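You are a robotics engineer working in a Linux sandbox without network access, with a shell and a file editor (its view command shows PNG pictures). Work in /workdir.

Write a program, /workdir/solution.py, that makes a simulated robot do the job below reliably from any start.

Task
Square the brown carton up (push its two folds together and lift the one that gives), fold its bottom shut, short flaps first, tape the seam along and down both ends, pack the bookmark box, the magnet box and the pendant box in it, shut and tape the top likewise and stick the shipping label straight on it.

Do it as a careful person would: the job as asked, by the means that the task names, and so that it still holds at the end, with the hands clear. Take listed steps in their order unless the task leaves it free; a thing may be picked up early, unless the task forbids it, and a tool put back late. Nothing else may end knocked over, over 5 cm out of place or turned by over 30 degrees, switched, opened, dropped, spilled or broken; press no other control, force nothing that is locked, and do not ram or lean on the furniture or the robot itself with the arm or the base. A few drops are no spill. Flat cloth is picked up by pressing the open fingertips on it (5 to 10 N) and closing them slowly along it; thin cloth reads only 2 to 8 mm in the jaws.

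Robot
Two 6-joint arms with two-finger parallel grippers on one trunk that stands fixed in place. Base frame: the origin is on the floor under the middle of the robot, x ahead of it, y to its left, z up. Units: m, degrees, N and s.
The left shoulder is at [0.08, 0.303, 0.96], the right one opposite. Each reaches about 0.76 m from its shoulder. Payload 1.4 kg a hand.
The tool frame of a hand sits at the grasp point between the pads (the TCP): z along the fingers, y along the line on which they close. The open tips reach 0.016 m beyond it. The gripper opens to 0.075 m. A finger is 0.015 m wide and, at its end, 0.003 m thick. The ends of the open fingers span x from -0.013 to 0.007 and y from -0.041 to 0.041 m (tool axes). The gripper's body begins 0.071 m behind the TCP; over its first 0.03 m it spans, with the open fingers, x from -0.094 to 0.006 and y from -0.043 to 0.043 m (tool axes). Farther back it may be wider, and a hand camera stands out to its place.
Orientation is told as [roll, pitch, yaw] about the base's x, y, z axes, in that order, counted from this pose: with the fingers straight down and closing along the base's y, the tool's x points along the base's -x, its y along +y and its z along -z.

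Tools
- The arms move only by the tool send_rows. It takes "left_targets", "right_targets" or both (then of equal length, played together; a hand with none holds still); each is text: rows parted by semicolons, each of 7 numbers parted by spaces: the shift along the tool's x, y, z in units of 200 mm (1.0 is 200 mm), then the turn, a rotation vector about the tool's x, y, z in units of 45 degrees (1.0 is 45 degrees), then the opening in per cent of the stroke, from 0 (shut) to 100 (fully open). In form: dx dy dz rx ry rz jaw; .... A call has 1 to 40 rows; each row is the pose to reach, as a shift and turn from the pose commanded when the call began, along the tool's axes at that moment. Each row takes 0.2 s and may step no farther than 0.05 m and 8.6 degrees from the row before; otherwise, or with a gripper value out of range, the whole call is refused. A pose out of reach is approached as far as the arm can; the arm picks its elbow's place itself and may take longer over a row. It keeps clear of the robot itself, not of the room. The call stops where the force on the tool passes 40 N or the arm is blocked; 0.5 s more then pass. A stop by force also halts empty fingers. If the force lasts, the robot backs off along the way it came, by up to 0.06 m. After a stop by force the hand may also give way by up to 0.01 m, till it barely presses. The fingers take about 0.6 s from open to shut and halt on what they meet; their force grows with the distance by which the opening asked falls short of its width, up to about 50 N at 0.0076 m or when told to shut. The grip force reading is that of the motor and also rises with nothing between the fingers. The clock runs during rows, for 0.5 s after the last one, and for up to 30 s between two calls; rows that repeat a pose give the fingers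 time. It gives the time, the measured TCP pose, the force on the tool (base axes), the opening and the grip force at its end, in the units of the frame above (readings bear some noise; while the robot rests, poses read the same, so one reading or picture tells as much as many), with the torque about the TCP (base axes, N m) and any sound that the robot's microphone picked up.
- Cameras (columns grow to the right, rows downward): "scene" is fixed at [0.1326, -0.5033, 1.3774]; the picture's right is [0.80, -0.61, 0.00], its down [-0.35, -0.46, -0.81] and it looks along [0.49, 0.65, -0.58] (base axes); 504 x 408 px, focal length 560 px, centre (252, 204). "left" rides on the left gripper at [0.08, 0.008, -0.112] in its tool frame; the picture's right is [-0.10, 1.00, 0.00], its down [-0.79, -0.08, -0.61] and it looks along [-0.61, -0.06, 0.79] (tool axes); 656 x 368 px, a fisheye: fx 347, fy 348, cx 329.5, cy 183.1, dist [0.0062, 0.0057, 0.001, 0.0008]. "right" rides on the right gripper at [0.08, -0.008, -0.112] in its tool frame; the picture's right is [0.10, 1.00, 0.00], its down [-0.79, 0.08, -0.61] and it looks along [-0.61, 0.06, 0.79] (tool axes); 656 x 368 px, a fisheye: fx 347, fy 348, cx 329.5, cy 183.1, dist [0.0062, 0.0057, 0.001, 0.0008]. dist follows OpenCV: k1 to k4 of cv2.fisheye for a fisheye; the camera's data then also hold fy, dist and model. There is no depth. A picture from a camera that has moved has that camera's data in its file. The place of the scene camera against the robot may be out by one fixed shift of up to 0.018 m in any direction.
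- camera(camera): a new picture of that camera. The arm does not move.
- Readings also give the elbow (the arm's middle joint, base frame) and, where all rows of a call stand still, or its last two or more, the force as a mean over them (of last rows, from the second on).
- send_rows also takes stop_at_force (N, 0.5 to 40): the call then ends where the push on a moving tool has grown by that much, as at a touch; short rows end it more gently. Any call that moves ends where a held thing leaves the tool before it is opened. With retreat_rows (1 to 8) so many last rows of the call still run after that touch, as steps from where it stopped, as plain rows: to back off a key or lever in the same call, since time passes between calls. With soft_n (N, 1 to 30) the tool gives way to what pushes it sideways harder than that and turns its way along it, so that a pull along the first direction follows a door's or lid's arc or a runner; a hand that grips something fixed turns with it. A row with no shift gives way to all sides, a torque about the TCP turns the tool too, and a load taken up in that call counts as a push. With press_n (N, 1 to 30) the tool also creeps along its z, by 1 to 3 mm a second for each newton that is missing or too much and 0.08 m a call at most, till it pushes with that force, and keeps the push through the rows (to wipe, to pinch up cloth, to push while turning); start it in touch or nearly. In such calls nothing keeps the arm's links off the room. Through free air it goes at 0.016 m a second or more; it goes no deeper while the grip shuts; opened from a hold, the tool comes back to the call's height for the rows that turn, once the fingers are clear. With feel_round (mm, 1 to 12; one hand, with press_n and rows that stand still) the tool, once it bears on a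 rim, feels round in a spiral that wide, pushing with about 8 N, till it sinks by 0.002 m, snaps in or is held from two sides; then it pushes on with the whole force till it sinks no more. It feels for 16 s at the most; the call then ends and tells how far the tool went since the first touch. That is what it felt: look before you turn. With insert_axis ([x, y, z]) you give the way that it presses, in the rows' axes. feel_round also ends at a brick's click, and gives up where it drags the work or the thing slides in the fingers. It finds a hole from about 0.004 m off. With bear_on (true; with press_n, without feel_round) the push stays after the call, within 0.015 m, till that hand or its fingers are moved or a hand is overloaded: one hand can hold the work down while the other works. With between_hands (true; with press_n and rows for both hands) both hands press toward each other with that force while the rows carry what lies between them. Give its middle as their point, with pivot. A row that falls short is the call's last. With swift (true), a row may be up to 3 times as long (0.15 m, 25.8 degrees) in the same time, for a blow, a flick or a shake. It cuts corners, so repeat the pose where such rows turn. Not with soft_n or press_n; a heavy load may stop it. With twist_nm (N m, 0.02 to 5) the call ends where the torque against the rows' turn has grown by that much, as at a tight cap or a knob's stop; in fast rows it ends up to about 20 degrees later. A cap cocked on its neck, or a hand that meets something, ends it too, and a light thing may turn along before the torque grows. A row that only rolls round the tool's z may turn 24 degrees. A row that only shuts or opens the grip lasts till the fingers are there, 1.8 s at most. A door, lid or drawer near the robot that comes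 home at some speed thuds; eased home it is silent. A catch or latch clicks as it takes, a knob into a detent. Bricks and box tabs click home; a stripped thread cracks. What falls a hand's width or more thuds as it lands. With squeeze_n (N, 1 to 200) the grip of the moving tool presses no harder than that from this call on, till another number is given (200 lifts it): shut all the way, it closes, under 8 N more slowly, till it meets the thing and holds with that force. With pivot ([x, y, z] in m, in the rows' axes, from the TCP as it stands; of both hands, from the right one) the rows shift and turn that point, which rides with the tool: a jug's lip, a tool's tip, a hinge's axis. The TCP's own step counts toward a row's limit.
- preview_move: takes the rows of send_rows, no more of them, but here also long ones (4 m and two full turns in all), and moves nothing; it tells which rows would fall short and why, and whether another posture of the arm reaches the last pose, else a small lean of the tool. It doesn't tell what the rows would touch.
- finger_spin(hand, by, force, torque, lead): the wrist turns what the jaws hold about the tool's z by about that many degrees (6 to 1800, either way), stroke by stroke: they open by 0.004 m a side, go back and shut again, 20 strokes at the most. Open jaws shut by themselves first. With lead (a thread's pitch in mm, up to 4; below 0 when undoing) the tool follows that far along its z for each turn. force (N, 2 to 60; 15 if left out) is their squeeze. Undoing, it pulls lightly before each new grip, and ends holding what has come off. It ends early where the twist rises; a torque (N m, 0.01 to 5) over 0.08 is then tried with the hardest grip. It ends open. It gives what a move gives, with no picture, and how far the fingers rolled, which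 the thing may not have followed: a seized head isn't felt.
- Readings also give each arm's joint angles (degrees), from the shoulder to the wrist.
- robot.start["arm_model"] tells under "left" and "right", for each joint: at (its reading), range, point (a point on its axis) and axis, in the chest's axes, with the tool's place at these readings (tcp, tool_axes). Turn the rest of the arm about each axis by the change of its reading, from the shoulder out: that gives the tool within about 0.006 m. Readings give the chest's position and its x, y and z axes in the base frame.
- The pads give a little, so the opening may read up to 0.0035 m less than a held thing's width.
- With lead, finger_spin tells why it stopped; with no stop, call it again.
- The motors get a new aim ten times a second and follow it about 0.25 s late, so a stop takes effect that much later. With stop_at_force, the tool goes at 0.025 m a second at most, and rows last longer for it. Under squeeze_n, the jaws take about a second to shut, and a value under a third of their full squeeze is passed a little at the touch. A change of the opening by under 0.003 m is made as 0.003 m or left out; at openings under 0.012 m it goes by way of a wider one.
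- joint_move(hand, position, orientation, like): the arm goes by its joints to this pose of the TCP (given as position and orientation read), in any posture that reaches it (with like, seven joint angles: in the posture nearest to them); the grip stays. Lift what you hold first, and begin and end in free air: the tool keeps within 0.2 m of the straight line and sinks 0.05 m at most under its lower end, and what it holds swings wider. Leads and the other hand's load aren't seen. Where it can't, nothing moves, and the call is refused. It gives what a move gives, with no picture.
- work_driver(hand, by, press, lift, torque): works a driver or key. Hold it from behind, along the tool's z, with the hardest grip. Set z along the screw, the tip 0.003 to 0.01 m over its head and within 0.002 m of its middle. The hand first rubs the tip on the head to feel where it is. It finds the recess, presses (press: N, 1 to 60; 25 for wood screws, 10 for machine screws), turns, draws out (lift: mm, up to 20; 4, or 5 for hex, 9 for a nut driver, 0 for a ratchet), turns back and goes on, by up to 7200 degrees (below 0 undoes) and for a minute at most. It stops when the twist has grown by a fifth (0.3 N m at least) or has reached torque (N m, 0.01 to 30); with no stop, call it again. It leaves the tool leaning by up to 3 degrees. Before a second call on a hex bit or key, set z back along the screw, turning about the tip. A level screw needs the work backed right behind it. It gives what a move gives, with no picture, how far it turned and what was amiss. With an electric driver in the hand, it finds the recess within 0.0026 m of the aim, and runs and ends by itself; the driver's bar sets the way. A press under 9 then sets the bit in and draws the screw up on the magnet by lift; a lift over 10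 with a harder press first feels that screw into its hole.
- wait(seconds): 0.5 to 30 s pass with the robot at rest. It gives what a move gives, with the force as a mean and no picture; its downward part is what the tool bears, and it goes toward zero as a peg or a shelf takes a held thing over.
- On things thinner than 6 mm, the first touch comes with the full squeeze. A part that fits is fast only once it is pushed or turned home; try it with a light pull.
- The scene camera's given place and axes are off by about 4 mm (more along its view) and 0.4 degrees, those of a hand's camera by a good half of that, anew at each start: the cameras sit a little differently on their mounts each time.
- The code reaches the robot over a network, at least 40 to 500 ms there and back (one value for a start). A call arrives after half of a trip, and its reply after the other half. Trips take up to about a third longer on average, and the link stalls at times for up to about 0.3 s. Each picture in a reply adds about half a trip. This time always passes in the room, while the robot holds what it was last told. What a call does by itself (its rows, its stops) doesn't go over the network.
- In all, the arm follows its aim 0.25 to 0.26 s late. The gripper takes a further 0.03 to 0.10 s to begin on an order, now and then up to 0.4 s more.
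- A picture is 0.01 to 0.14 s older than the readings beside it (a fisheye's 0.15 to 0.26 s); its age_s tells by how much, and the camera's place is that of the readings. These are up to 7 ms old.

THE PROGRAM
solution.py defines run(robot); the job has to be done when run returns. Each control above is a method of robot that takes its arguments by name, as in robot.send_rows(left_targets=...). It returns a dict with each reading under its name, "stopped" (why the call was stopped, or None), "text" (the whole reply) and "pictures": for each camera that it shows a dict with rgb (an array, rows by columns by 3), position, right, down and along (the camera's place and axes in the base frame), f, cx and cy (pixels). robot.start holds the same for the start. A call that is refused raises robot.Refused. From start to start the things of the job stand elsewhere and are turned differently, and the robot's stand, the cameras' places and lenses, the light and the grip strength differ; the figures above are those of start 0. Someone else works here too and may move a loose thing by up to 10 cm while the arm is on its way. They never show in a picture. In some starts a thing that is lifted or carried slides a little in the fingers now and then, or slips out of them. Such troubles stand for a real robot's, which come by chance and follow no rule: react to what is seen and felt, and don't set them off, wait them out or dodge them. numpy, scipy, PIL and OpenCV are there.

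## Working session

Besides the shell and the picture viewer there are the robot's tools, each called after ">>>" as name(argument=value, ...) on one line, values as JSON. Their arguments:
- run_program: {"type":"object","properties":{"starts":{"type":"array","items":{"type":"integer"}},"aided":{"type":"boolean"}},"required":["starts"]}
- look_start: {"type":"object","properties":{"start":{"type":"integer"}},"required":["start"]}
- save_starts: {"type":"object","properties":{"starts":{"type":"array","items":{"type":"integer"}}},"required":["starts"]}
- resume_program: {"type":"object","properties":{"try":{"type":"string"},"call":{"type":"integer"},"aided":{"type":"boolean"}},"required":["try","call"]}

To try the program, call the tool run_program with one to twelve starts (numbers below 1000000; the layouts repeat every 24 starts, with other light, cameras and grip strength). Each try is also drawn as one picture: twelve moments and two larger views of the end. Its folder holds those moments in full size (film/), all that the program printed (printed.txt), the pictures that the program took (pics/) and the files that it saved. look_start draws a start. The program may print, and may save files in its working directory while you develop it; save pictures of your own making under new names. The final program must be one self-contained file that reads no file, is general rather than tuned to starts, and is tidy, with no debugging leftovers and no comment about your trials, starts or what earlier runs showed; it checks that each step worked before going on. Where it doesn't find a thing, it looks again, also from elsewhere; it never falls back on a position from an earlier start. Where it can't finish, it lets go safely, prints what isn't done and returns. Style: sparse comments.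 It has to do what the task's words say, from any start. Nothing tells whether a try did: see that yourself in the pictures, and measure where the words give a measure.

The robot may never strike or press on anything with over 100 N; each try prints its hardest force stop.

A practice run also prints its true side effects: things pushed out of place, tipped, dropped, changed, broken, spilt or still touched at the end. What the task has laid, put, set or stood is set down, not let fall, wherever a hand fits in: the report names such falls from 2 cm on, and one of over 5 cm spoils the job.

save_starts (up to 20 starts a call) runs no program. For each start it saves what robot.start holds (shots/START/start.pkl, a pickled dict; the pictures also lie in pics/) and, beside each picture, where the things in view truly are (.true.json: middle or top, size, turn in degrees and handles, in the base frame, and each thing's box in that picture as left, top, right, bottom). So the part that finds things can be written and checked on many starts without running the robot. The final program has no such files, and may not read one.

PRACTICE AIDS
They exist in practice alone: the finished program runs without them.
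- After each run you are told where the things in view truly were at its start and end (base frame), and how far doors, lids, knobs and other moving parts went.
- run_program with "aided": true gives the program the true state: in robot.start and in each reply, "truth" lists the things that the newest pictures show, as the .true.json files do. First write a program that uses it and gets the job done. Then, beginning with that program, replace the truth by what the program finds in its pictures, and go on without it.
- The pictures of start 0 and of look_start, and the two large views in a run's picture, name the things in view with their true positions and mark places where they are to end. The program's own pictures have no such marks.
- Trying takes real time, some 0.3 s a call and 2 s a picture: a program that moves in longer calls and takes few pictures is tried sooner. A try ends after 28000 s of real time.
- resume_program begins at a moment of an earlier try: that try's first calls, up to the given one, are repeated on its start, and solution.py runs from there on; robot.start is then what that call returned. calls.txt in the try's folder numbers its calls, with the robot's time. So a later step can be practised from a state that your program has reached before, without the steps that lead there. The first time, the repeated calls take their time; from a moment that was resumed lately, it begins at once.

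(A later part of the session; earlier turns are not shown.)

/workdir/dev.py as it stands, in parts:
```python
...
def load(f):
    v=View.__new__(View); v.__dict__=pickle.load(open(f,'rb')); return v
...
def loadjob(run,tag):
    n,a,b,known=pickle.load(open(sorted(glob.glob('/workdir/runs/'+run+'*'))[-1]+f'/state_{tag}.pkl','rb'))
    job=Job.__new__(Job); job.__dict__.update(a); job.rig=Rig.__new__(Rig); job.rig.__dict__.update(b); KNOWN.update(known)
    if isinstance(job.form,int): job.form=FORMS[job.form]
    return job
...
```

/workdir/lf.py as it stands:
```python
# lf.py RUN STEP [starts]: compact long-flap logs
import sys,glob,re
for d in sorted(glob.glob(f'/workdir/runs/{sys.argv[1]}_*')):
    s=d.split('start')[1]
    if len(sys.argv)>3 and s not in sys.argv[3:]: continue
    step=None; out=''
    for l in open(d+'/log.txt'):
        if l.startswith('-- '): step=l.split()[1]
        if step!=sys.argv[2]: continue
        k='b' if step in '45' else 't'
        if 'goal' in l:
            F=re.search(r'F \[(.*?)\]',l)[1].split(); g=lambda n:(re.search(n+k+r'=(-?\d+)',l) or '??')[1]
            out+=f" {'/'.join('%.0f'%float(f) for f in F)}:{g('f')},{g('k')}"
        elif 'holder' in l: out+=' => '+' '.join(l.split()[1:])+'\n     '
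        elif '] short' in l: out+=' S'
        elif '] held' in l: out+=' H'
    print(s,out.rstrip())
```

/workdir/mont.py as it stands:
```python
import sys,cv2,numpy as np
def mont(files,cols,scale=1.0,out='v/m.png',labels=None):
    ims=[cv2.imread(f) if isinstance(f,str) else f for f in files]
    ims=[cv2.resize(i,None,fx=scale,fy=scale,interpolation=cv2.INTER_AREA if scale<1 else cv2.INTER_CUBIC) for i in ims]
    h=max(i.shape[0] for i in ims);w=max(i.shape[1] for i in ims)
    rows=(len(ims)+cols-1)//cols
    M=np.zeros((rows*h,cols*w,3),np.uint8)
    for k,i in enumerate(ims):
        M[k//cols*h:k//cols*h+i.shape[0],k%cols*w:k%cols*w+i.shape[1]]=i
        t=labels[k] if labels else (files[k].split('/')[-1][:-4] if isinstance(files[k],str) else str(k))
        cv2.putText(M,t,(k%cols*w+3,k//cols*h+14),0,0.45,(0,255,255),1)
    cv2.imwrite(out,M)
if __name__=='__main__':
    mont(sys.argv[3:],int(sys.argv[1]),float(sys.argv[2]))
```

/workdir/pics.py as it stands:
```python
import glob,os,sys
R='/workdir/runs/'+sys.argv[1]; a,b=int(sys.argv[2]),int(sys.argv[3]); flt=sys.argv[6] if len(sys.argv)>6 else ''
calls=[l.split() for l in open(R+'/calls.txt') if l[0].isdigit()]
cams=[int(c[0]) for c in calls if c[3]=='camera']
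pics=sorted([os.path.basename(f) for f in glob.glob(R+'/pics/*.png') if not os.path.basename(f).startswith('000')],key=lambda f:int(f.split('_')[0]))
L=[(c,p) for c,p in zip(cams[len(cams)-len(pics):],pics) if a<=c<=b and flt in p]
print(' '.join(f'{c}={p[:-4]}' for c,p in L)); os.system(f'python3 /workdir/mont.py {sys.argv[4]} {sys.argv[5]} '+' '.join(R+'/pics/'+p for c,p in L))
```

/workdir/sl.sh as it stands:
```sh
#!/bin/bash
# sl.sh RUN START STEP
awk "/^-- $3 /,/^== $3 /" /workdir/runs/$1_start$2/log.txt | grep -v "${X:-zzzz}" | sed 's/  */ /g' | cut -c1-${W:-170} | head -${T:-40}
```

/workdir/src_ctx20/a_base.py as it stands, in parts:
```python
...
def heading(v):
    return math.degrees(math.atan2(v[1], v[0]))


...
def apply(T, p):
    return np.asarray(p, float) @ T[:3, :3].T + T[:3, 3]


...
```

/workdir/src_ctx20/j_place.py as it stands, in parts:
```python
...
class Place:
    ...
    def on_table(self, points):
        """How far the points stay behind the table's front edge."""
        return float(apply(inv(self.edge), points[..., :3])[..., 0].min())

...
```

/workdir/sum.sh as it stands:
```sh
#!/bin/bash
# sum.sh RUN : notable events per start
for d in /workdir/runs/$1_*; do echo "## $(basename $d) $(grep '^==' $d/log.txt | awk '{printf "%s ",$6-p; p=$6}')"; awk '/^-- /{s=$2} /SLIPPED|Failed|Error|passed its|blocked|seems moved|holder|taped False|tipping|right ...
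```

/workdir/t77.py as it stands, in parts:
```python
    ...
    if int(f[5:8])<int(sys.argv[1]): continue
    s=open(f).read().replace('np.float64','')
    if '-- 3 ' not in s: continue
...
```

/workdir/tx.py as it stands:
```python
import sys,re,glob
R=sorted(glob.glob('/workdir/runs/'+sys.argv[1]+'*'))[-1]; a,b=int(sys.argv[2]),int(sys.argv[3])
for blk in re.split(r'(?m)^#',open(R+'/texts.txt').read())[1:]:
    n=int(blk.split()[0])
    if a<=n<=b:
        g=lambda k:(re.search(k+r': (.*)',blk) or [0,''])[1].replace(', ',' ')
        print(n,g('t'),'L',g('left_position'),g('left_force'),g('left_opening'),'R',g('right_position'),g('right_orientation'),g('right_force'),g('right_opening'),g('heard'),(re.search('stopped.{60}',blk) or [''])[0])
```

```bash
cd /workdir && python3 tx.py 109_start1024 326 336 | cut -c1-230; W=170 T=40 X=fit ./sl.sh 109 1012 5; grep -H "SLIPPED.*gun" runs/*/log.txt | sed 's/SLIPPED the right hand has lost its load//; s/log.txt//' | cut -c1-100 | tail -40
```

```text
326 638.1 L [0.4228 -0.0825 0.9424] [-1.7 1.0 11.9] 0.0439 R [0.4161 -0.342 1.0679] [113.6 -88.6 -118.6] [-1.1 0.2 -4.7] 0.0218  
327 639.5 L [0.4231 -0.0824 0.9425] [-0.5 -0.2 13.0] 0.0439 R [0.4161 -0.342 1.0679] [113.6 -88.6 -118.6] [-1.4 -0.6 -5.1] 0.0218  
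331 643.9 L [0.4262 -0.0915 0.9528] [0.3 -0.1 4.5] 0.0442 R [0.4126 -0.3171 1.0786] [166.7 -84.6 -171.2] [-0.6 -0.4 -0.3] 0.0 thud thud stopped in row 4 (right hand): the held thing left the tool; the co
332 645.8 L [0.423 -0.0869 0.9849] [-3.0 2.1 -1.5] 0.0439 R [0.4125 -0.318 1.1174] [166.9 -84.5 -171.6] [-0.1 0.1 -1.6] 0.0 thud 
333 649.3 L [0.3731 0.2705 1.0446] [-1.6 0.5 -1.6] 0.0 R [0.4125 -0.318 1.1174] [166.9 -84.5 -171.6] [-0.6 0.8 -1.8] 0.0  
334 650.5 L [0.3805 0.2644 1.0352] [1.4 -0.2 1.8] 0.0 R [0.4125 -0.3181 1.1174] [167.0 -84.5 -171.6] [-0.8 0.6 -1.2] 0.0  
335 653.9 L [0.3805 0.2649 1.0343] [0.5 -0.1 0.5] 0.0 R [0.3035 -0.3217 0.8588] [10.7 -16.4 -16.2] [-0.5 -0.4 -0.6] 0.0  
336 655.3 L [0.3805 0.2649 1.0343] [0.9 -0.2 0.7] 0.0 R [0.303 -0.3216 0.8587] [10.7 -16.3 -16.2] [-0.5 0.0 0.0] 0.0  
-- 5 taping its bottom 05:38:05
 steadying (0.04321414912844627, 86) [ -0.015 -0.055 -26.125 57.454 -38.594]
 true lat 5 (mine 3) tilt 91 (mine 90.8) handle lat 0 (mine -0) low 129
 roll [132. 2. 129.] [ 0.607 -0.176 0.5 ] 
 roll [122. 3. 130.] [ 7.918 -0.286 1.2 ] rip
 roll [122. 2. 150.] [ 5.923 -0.465 -0.5 ] rip
 true lat -2 (mine 2) tilt 91 (mine 90.3) handle lat -6 (mine 1) low 138
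 !#278 {'heard': 'rip, snap, thud, thud', 'stopped in row 7 (right hand)': 'the held thing left the tool; the commanded pose is now the measured one', 'stopped': 'stopped
 SLIPPED the right hand has lost its load gun [ 0.419 -0.269 1.131]
[#294 478s] drag | l p=[0.366 0.278 1.037] e=[-1. -0. 3.] F=[0.2 0.6 0.8] o=0.0 | r p=[ 0.46 -0.403 0.808] e=[ 34. -12. 29.] F=[-1.3 0.4 14.4] o=0.0
 steadying (0.042428508988547935, 86) [ -0.012 -0.054 -26.809 55.186 -32.398]
 true lat -5 (mine 1) tilt 91 (mine 90.6) handle lat -9 (mine -2) low 124
 roll [132. 3. 131.] [1.079 0.543 1.5 ] 
 roll [115. 2. 132.] [ 5.347 -1.089 1.3 ] 
 roll [114. 3. 131.] [5.48 0.618 1.5 ] 
 roll [113. 3. 151.] [ 6.575 0.762 -0.5 ] 
 true lat -12 (mine 3) tilt 91 (mine 90.8) handle lat -16 (mine -0) low 136
 roll [133. 1. 129.] [-1.055 1.359 0.3 ] 
 roll [114. 1. 131.] [ 4.836 -0.809 0.4 ] 
 roll [114. 2. 130.] [ 6.386 -2.048 1.1 ] 
 roll [113. 2. 151.] [ 6.547 1.461 -0.3 ] 
 true lat -29 (mine 2) tilt 91 (mine 90.7) handle lat -33 (mine -0) low 136
 roll [132. 2. 128.] [-0.975 -0.639 2.7 ] 
 roll [114. 2. 131.] [5.404 0.015 1.6 ] rip
 roll [113. 2. 130.] [ 6.642 -0.937 -0.7 ] 
 roll [113. 2. 151.] [ 4.661 1.086 -1.3 ] rip
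 true lat 4 (mine 2) tilt 91 (mine 90.5) handle lat 0 (mine 0) low 136
 !#350 {'heard': 'rip, rip'}
 roll [ 90. -4. 191.] [ 0.747 -1.171 5.3 ] rip, rip
 !#351 {'heard': 'rip, rip, rip'}
 roll [ 18. -0. 189.] [ 2.086 0.383 10.4 ] rip, rip, rip
 true lat 1 (mine -0) tilt 91 (mine 89.8) handle lat -3 (mine 0) low 178
 !#355 {'heard': 'rip, rip, rip'}
 !#356 {'heard': 'rip, rip'}
 roll [-89. 0. 191.] [ 2.414 -0.304 7.3 ] rip, rip, riprip, rip
 roll [-125. -1. 167.] [-2.114 0.316 2. ] rip
 roll [-118. -3. 162.] [-0.156 -1.107 1.1 ] rip
 roll [-116. -2. 131.] [-4.796 -0.191 2.1 ] rip
 roll [-133. -1. 134.] [ 4.444 -1.024 1.2 ] 
 !#366 {'heard': 'snap'}
runs/063_start2/:  SLIPPED gun [ 0.494 -0.544  1.055]
runs/064_start37/:  SLIPPED gun [ 0.438 -0.194  1.144]
runs/065_start31/:  SLIPPED gun [ 0.554 -0.472  0.92 ]
runs/065_start35/:  SLIPPED gun [ 0.418 -0.489  0.808]
runs/065_start35/:  SLIPPED gun [ 0.449 -0.525  0.808]
runs/068_start34/:  SLIPPED gun [ 0.55  -0.453  0.964]
runs/072_start36/:  SLIPPED gun [ 0.527 -0.468  0.927]
runs/072_start36/:  SLIPPED gun [ 0.526 -0.46   0.906]
runs/087_start55/:  SLIPPED gun [ 0.562 -0.492  0.947]
runs/087_start61/:  SLIPPED gun [ 0.49  -0.421  1.098]
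runs/088_start61/:  SLIPPED gun [ 0.528 -0.509  1.051]
runs/094_start66/:  SLIPPED gun [ 0.471 -0.506  0.891]
runs/095_start54/:  SLIPPED gun [ 0.529 -0.501  0.812]
runs/095_start54/:  SLIPPED gun [ 0.568 -0.482  1.018]
runs/095_start71/:  SLIPPED gun [ 0.519 -0.56   0.809]
runs/107_start1025/:   gun [ 0.465 -0.504  1.152]
runs/109_start1012/:   gun [ 0.419 -0.269  1.131]
runs/109_start1024/:   gun [ 0.414 -0.307  1.08 ]
```

```bash
cd /workdir && python3 tx.py 109_start1012 278 300 | cut -c1-10,55-200; python3 pics.py 109_start1012 262 304 3 0.75
```

```text
278 448.6 044 R [0.4241 -0.263 1.1412] [175.7 -85.8 -174.9] [0.3 0.2 0.2] 0.0 rip snap thud thud stopped in row 7 (right hand): the held thing left the tool
279 450.1 044 R [0.4245 -0.2632 1.1812] [175.4 -85.5 -174.7] [-0.3 -0.6 -1.3] 0.0  
280 453.1 0 R [0.4245 -0.2631 1.1813] [175.4 -85.4 -174.6] [-0.4 -0.1 -1.4] 0.0  
281 456.3  [0.3053 -0.2768 0.8759] [25.0 -12.1 -29.2] [-0.1 1.1 1.1] 0.0  
282 457.4 R [0.3053 -0.2768 0.8759] [25.0 -12.0 -29.2] [0.9 -0.1 1.2] 0.0  
284 459.2 R [0.2989 -0.3132 0.8739] [24.5 -11.2 -29.4] [-1.6 2.7 -0.6] 0.0  
285 460.3  [0.299 -0.3132 0.8739] [24.5 -11.2 -29.5] [-1.6 1.2 -0.1] 0.0  
287 463.2 R [0.4445 -0.3181 0.9301] [19.5 -15.5 -17.8] [-1.6 -0.4 0.5] 0.0  
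288 464.3 R [0.4448 -0.3182 0.9304] [19.5 -15.6 -17.8] [-2.6 0.8 -0.5] 0.0  
290 468.9 R [0.5559 -0.4313 0.871] [42.0 -2.5 -124.0] [-1.4 0.8 1.6] 0.0748  
291 470.0 R [0.557 -0.4315 0.8704] [42.3 -2.3 -124.3] [-2.2 1.6 0.6] 0.0748  
293 471.6 R [0.5254 -0.4313 0.8481] [41.6 -2.4 -125.3] [2.5 0.3 -1.5] 0.0  
294 477.6  [0.4712 -0.3966 0.8096] [42.6 -2.0 -124.9] [-1.3 0.4 14.4] 0.0  
295 479.8  R [0.4693 -0.3958 0.8493] [41.9 -2.3 -124.8] [0.4 -0.9 -1.6] 0.0  
296 481.1  R [0.4981 -0.3921 0.8697] [42.1 -2.2 -124.5] [-0.9 0.5 0.8] 0.0748  
297 482.2  R [0.4981 -0.3921 0.8697] [42.1 -2.2 -124.5] [-2.1 0.1 -0.5] 0.0748  
299 485.7  [0.5085 -0.4155 0.8813] [-0.4 -17.7 -53.6] [-4.1 2.3 0.2] 0.0748  
300 486.9 R [0.5085 -0.4154 0.8814] [-0.4 -17.7 -53.6] [-0.6 0.8 0.2] 0.0748  
263=293_left 267=297_left 271=301_left 272=302_right 273=303_scene 277=307_scene 283=313_right 286=316_right 289=319_right 292=323_right 298=329_right 301=332_right
```

View /workdir/v/m.png

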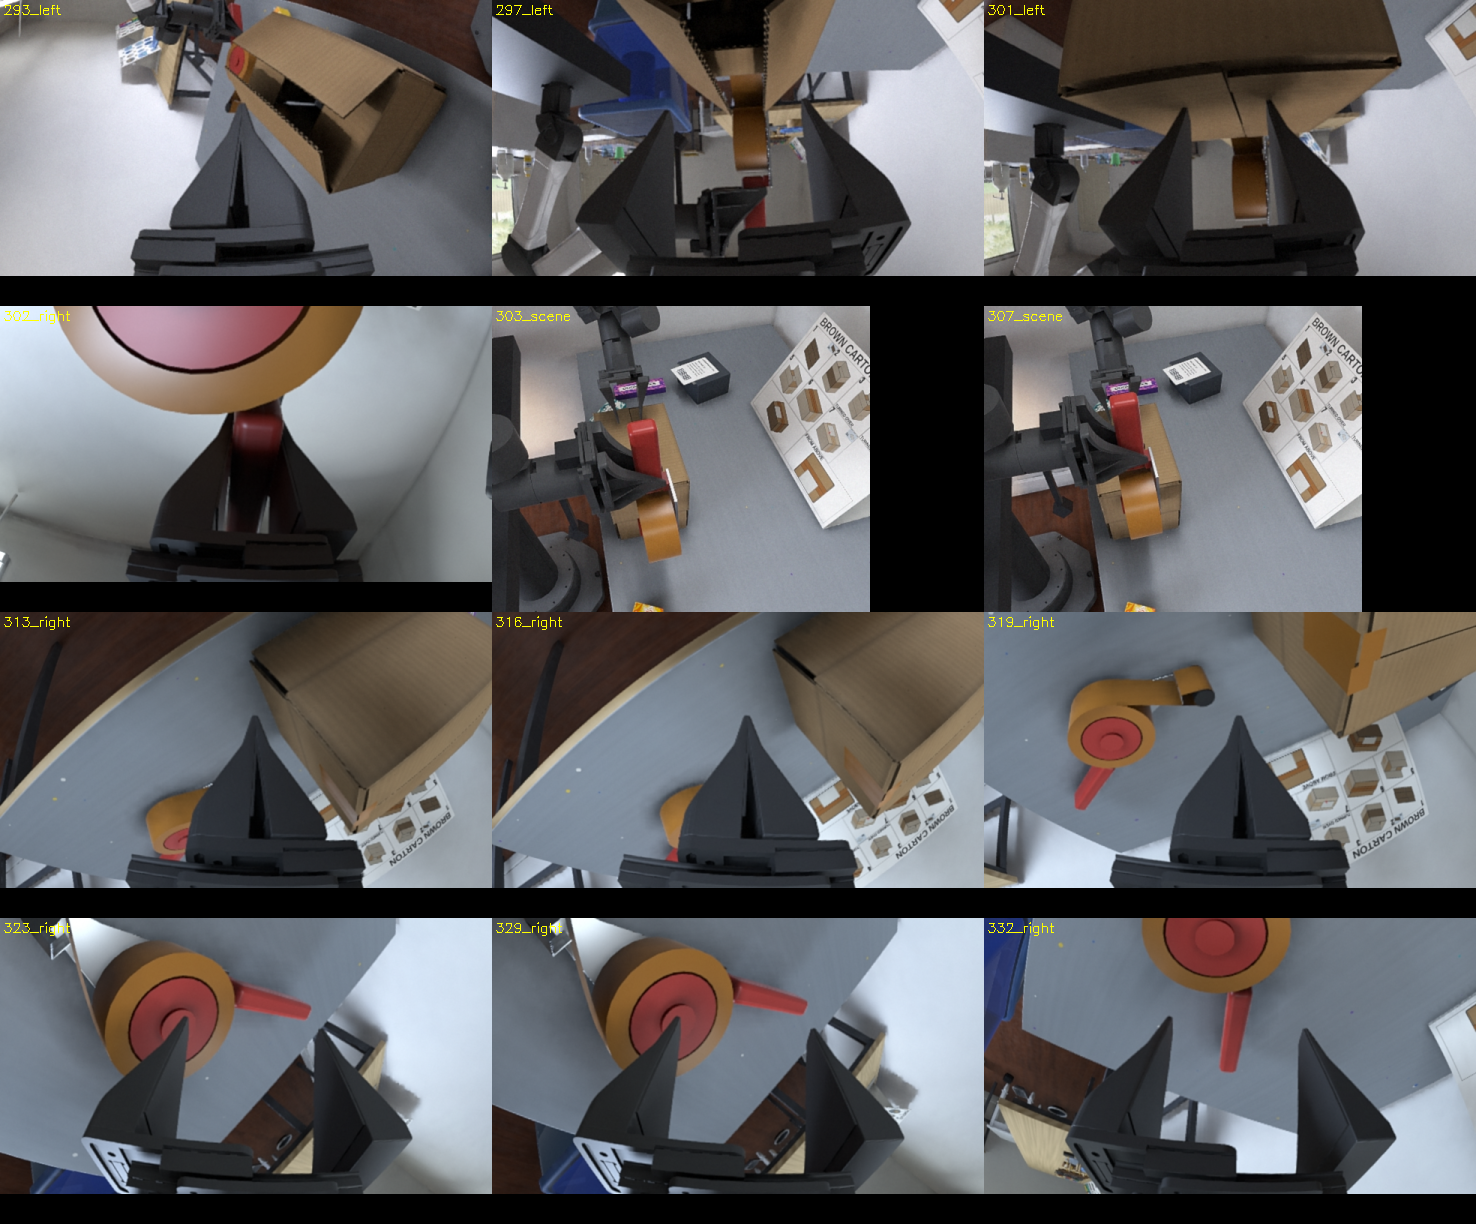

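```bash
cd /workdir && ls runs/109_start1024/film; python3 - <<'E'
import pickle,sys
sys.path.insert(0,'/workdir')
from dev import *
j=loadjob('109_start1024','4')
print(j.edge[:3,3],heading(j.edge[:3,0]),j.station[:3,3], j.on_table(vec(0.414,-0.307,0.74)))
L=pickle.load(open('layouts.pkl','rb'))
for n in range(24):
    e=L[n]['edge']; print(n, e[:2,3].round(2), round(heading(e[:3,0])), 'gun place from edge', round(apply(inv(e),vec(0.43,-0.3,0.74))[0],2), round(apply(inv(e),vec(0.43,-0.3,0.74))[1],2))
E
```

```text
00_0s.png
01_96s.png
02_201s.png
03_313s.png
04_382s.png
05_448s.png
06_539s.png
07_554s.png
08_560s.png
09_569s.png
10_642s.png
11_748s.png
[ 0.317 -0.111  0.74 ] 0.0 [ 0.43 -0.13  0.74] 0.09659555974790307
0 [0.31 0.09] 2 gun place from edge 0.11 -0.4
1 [ 0.23 -0.14] -2 gun place from edge 0.21 -0.15
2 [ 0.26 -0.18] 2 gun place from edge 0.16 -0.13
3 [ 0.26 -0.11] 0 gun place from edge 0.17 -0.19
4 [ 0.32 -0.15] 0 gun place from edge 0.11 -0.15
5 [ 0.27 -0.04] 2 gun place from edge 0.15 -0.26
6 [ 0.36 -0.08] 0 gun place from edge 0.07 -0.22
7 [ 0.31 -0.1 ] -2 gun place from edge 0.13 -0.2
8 [ 0.26 -0.18] 2 gun place from edge 0.17 -0.12
9 [ 0.37 -0.24] 0 gun place from edge 0.06 -0.06
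10 [ 0.26 -0.18] 2 gun place from edge 0.16 -0.12
11 [ 0.27 -0.13] 0 gun place from edge 0.16 -0.17
12 [ 0.26 -0.08] 0 gun place from edge 0.16 -0.22
13 [ 0.27 -0.24] 0 gun place from edge 0.16 -0.06
14 [ 0.25 -0.17] 2 gun place from edge 0.18 -0.13
15 [ 0.22 -0.17] 0 gun place from edge 0.21 -0.13
16 [ 0.31 -0.13] 0 gun place from edge 0.12 -0.17
17 [ 0.26 -0.19] -2 gun place from edge 0.17 -0.1
18 [ 0.28 -0.18] 2 gun place from edge 0.15 -0.13
19 [ 0.28 -0.08] 0 gun place from edge 0.15 -0.22
20 [ 0.31 -0.08] 0 gun place from edge 0.12 -0.22
21 [ 0.22 -0.14] 0 gun place from edge 0.21 -0.16
22 [ 0.2  -0.32] -44 gun place from edge 0.15 0.17
23 [ 0.32 -0.21] -2 gun place from edge 0.11 -0.09
```

View /workdir/runs/109_start1024/film.png

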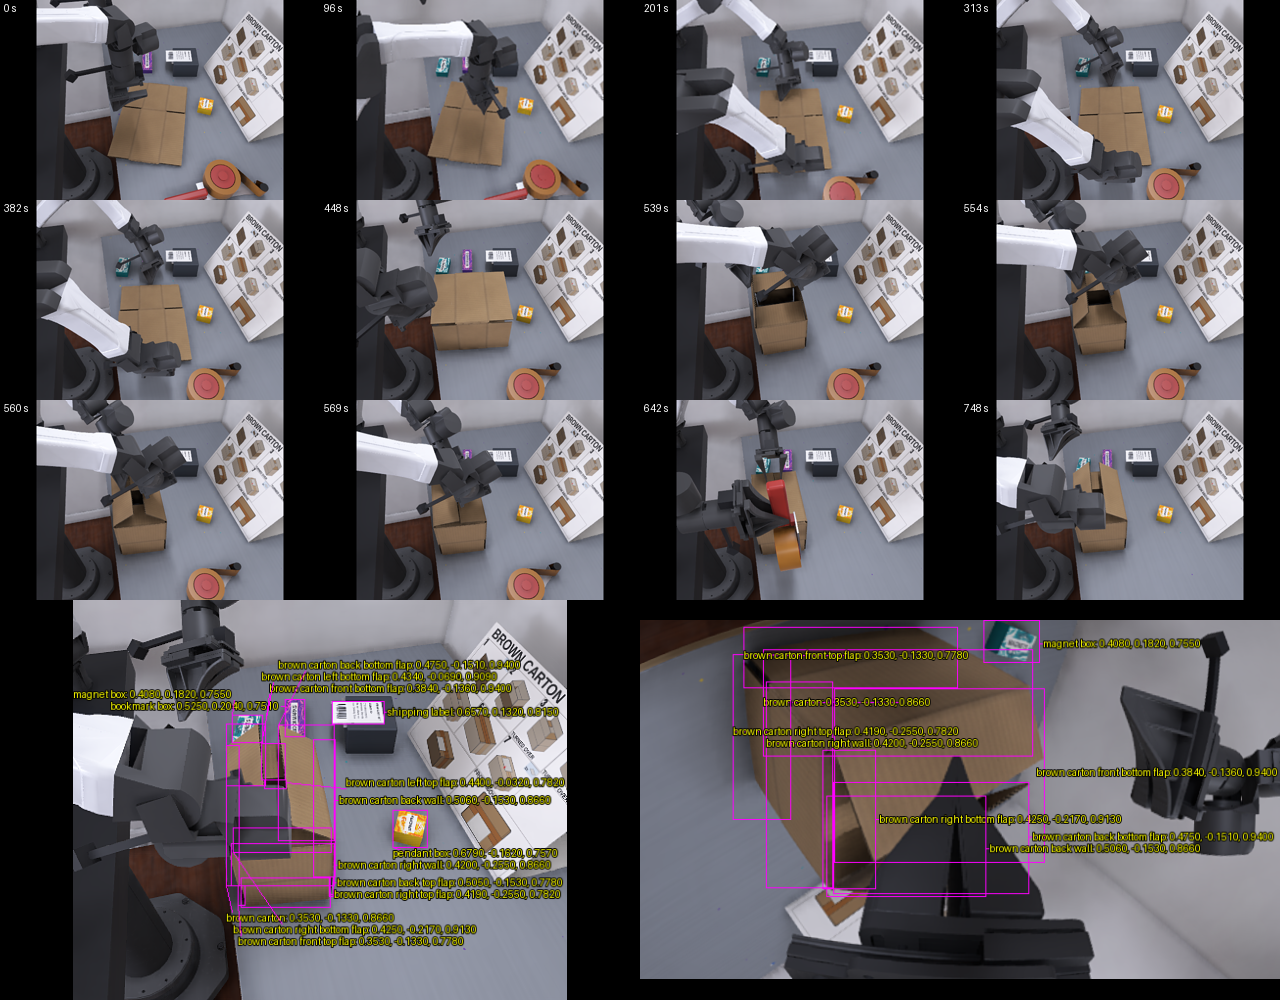

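```bash
cd /workdir && ./sum.sh 109 | cut -c1-220; for s in 1024 1010; do W=150 T=60 X="fit\|flat " ./sl.sh 109 $s 2 | grep -A1 "felt\|(35, 7)\|26.0\|22.0\|28.0" | grep -v "^--" | sed 's/np.float64//g' | cut -c1-150; done; grep -h "stopped" runs/109_start1031/log.txt | cut -c1-220
```

```text
## 109_start1010 64 26 52 21 50 54 45 55 32 51 56 54 16 30 2 
## 109_start1011 64 40 51 21 55 57 45 32 44 19 56 54 16 53 2 
## 109_start1012 65 57 53 21 53 129 45 49 38 
 5: !#278 {'heard': 'rip, snap, thud, thud', 'stopped in row 7 (right hand)': 'the held thing left the tool; the commanded pose is
 5: SLIPPED the right hand has lost its load gun [ 0.419 -0.269 1.131]
 9: Failed the pendant box is not to be seen None [ 0.367 -0.278 1.034]
 9: Failed the pendant box is not to be seen None [ 0.367 -0.279 1.034]
 9: Failed the pendant box is not to be seen None [ 0.368 -0.278 1.034]
 9: dev.Failed: the pendant box is not to be seen
 9: dev.Failed: the pendant box is not to be seen
## 109_start1016 64 40 103 21 52 57 45 31 32 19 56 57 16 49 2 
 5: !#314 {'left hand out of reach, approached as far as the arm can': 'row 10 (row 10: the arm would meet the other arm; short by
 5: travel off left out of reach [ 0.123 16.879] [0.022 0.053 0.109]
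 11: !#554 {'left hand out of reach, approached as far as the arm can': 'row 21 (row 21: the arm would meet the other arm; short b
 11: travel off left out of reach [ 0.273 58.356] [-0.055 -0.06 0.26 ]
## 109_start1017 59 43 53 21 135 54 45 37 35 33 56 54 16 30 2 
 4: holder right [0.003 0.003]
 4: holder left [ 0.013 -0.068]
## 109_start1023 64 87 53 21 53 58 48 20 32 52 56 66 16 44 2 
 9: SLIPPED the right hand has lost its load pendant [ 0.582 -0.391 0.94 ]
 11: taped False kb=90 kt=90 fb=90 ft=90 lb=90 lt=91 lW=88 rb=90 rt=90
## 109_start1024 64 69 102 21 53 
 5: !#331 {'heard': 'thud, thud', 'stopped in row 4 (right hand)': 'the held thing left the tool; the commanded pose is now the me
 5: SLIPPED the right hand has lost its load gun [ 0.414 -0.307 1.08 ]
 5: !#332 {'heard': 'thud'}
 5: Failed the tape gun is not to be seen None [ 0.37 -0.279 1.037]
 5: TypeError: 'NoneType' object is not subscriptable
## 109_start1027 64 54 55 21 50 57 45 33 32 47 56 54 16 30 2 
## 109_start1028 64 26 54 21 50 54 45 36 32 35 56 57 16 30 2 
## 109_start1031 64 26 109 21 52 60 45 44 33 30 58 55 16 30 2 
 2: !#126 {'stopped in row 10 (left hand)': 'the force on the tool passed its limit at 40 N (the readings are from after the stop)
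 felt {'left': ((0.0002928366495525969), (-0.0025999999999999973)), 'right': ((-0.0022045431437941465), (-0.00
[#152 288s] (2, 0) | l p=[0.493 0.061 0.757] e=[-1. -1. 2.] F=[-2.6 1.3 2.9] o=0.0 | r p=[ 0.438 -0.324 0.76 ] e=[ 0. 0. -0.] F=[ 2.8 -0.8 -1.3] o=0.0
[#164 305s] (8, (26.0)) | l p=[0.492 0.052 0.76 ] e=[ 18. 50. -32.] F=[ 1.6 23. -0.8] o=0.0 | r p=[ 0.436 -0.313 0.778] e=[ 10. -54. -24.] F
 lW=2
[#166 309s] (35, 7) | l p=[0.495 0.061 0.758] e=[ 5. 15. -6.] F=[-1.1 9.6 1.1] o=0.0 | r p=[ 0.442 -0.306 0.838] e=[ 4. -25. -7.] F=[-1.2 -9.4 0.9] o=
 lW=2
 felt {'left': ((0.0001244142656420255), (-0.003799999999999997)), 'right': ((-0.001914313083855701), (-0.0061
[#202 370s] (2, 0) | l p=[0.496 0.073 0.757] e=[-2. -1. 3.] F=[0.3 0.2 3.7] o=0.0 | r p=[ 0.437 -0.311 0.764] e=[-2. 1. 1.] F=[ 0.3 -1.6 -0.6] o=0.0
[#214 387s] (8, (26.0)) | l p=[0.495 0.062 0.76 ] e=[ 19. 48. -30.] F=[ 6. 20.5 2.7] o=0.0 | r p=[ 0.438 -0.302 0.781] e=[ 9. -54. -23.] F=[
 lW=8
[#216 390s] (35, 7) | l p=[0.498 0.068 0.758] e=[ 5. 12. -4.] F=[-1.8 6.7 0.6] o=0.0 | r p=[ 0.442 -0.285 0.841] e=[ 2. -15. -7.] F=[-2. -7.6 1.2] o=0
 lW=33
 felt {'right': ((-0.0003925960593698097), (-0.0025999999999999973)), 'left': ((-0.0026738046639191992), (-0.0
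[#109 208s] (2, 0) | l p=[0.375 0.022 0.755] e=[-2. -1. 2.] F=[-1.5 3.6 7.3] o=0.0 | r p=[ 0.381 -0.368 0.763] e=[-1. -1. -0.] F=[ 0.8 -1.2 -0.7] o=0.
 lW=2
[#121 224s] (8, (26.0)) | l p=[0.38 0.014 0.76 ] e=[ -4. 60. -51.] F=[-0.9 24.1 -1.2] o=0.0 | r p=[ 0.372 -0.357 0.779] e=[ 22. -61. -28.] F
 lW=8
[#123 228s] (35, 7) | l p=[0.379 0.019 0.756] e=[ -2. 16. -11.] F=[-1.9 6.2 1.3] o=0.0 | r p=[ 0.378 -0.337 0.843] e=[ 5. -14. -4.] F=[ 0.2 -5.5 0.2] 
 lW=34
[#127 235s] (86, 1.5) | l p=[0.375 0.025 0.76 ] e=[-3. 5. -6.] F=[ 0.5 -0.2 -2.9] o=0.0 | r p=[ 0.381 -0.226 0.909] e=[ 2. -1. 1.] F=[-1.4 -2.2 2.1] o
 lW=86
   !#126 {'stopped in row 10 (left hand)': 'the force on the tool passed its limit at 40 N (the readings are from after the stop); the commanded pose is now the measured one', 'stopped': 'stopped in row 10 (le
```

```bash
cd /workdir && python3 lf.py 109 4 1017 | cut -c1-700;  W=190 T=22 X="fit\|flat \|lW" ./sl.sh 109 1031 2 | sed 's/np.float64//g' | head -12; python3 ends.py 109 1031 1017 1010 1011 1027 1028 1016 1023
```

```text
1017  S 3/3:9,9 2/2:17,15 2/3:20,21 4/4:21,25 5/4:23,27 6/5:25,27 7/6:30,30 7/6:35,35 7/6:42,40 7/7:48,55 7/5:58,62 6/4:66,72 7/4:72,78 7/4:81,84 7/4:88,89 => right [0.003 0.003]
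      H 3:51,52 2:51,58 2:51,62 3:51,66 4:51,71 5:51,70 2:51,72 3:51,81 => left [ 0.013 -0.068]
      H 3:90,52 2:90,57 2:90,70 2:90,81 2:90,90
-- 2 squaring the carton up 05:34:17
 felt {'right': ((-0.0028814520584572456), (-0.006199999999999996)), 'left': ((-0.004787384643944903), (-0.008599999999999997))}
[#112 174s] (2, 0) | l p=[ 0.439 -0.006 0.752] e=[-1. -0. 3.] F=[-2.9 3.5 6. ] o=0.0 | r p=[ 0.477 -0.393 0.759] e=[-2. 1. -2.] F=[ 2.2 -1.8 -0.8] o=0.0
[#114 176s] (2, 7) | l p=[ 0.441 -0.011 0.754] e=[ -4. 16. -10.] F=[-0.1 5.1 -0.8] o=0.0 | r p=[ 0.474 -0.389 0.761] e=[ 6. -17. -4.] F=[-2.2 -4.4 0.7] o=0.0
[#116 178s] (8, (8.0)) | l p=[ 0.443 -0.011 0.754] e=[ -3. 19. -12.] F=[-0.6 6.8 2.5] o=0.0 | r p=[ 0.474 -0.387 0.775] e=[ 7. -20. -6.] F=[ 2.7 -6.9 -0.9] o=0.0
[#118 180s] (8, (12.5)) | l p=[ 0.443 -0.012 0.755] e=[ -6. 31. -22.] F=[ 0.8 9.5 -0.3] o=0.0 | r p=[ 0.472 -0.386 0.776] e=[ 12. -32. -10.] F=[ 0.1 -9.4 -0.6] o=0.0
[#120 182s] (8, (17.0)) | l p=[ 0.443 -0.013 0.756] e=[ -7. 42. -33.] F=[-2. 14.4 -0.3] o=0.0 | r p=[ 0.471 -0.384 0.776] e=[ 17. -43. -15.] F=[ 0.1 -14.4 0.6] o=0.0
[#122 184s] (8, (21.5)) | l p=[ 0.444 -0.014 0.757] e=[ -7. 53. -44.] F=[-1.8 17.7 -0.5] o=0.0 | r p=[ 0.47 -0.382 0.776] e=[ 22. -53. -21.] F=[ 0.9 -18.4 0.6] o=0.0
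[#124 186s] (8, (26.0)) | l p=[ 0.446 -0.016 0.759] e=[ -5. 63. -55.] F=[-0.6 20.5 -0.8] o=0.0 | r p=[ 0.467 -0.38 0.774] e=[ 25. -63. -29.] F=[ 0. -20.6 1.1] o=0.0
 !#126 {'stopped in row 10 (left hand)': 'the force on the tool passed its limit at 40 N (the readings are from after the stop); the commanded pose is now the measured one', 'stopped': 'stop
[#127 190s] (35, 7) | l p=[ 0.444 -0.008 0.754] e=[0. 0. 0.] F=[-0.3 -0.3 -0.1] o=0.0 | r p=[ 0.475 -0.376 0.829] e=[0. 0. 0.] F=[0.1 0. 0. ] o=0.0
[#129 193s] (2, 3) | l p=[ 0.444 -0.019 0.758] e=[ 2. -4. 3.] F=[-0.8 1.3 1.4] o=0.0 | r p=[ 0.473 -0.379 0.766] e=[-1. 6. 3.] F=[0.3 0.2 4.6] o=0.0
```

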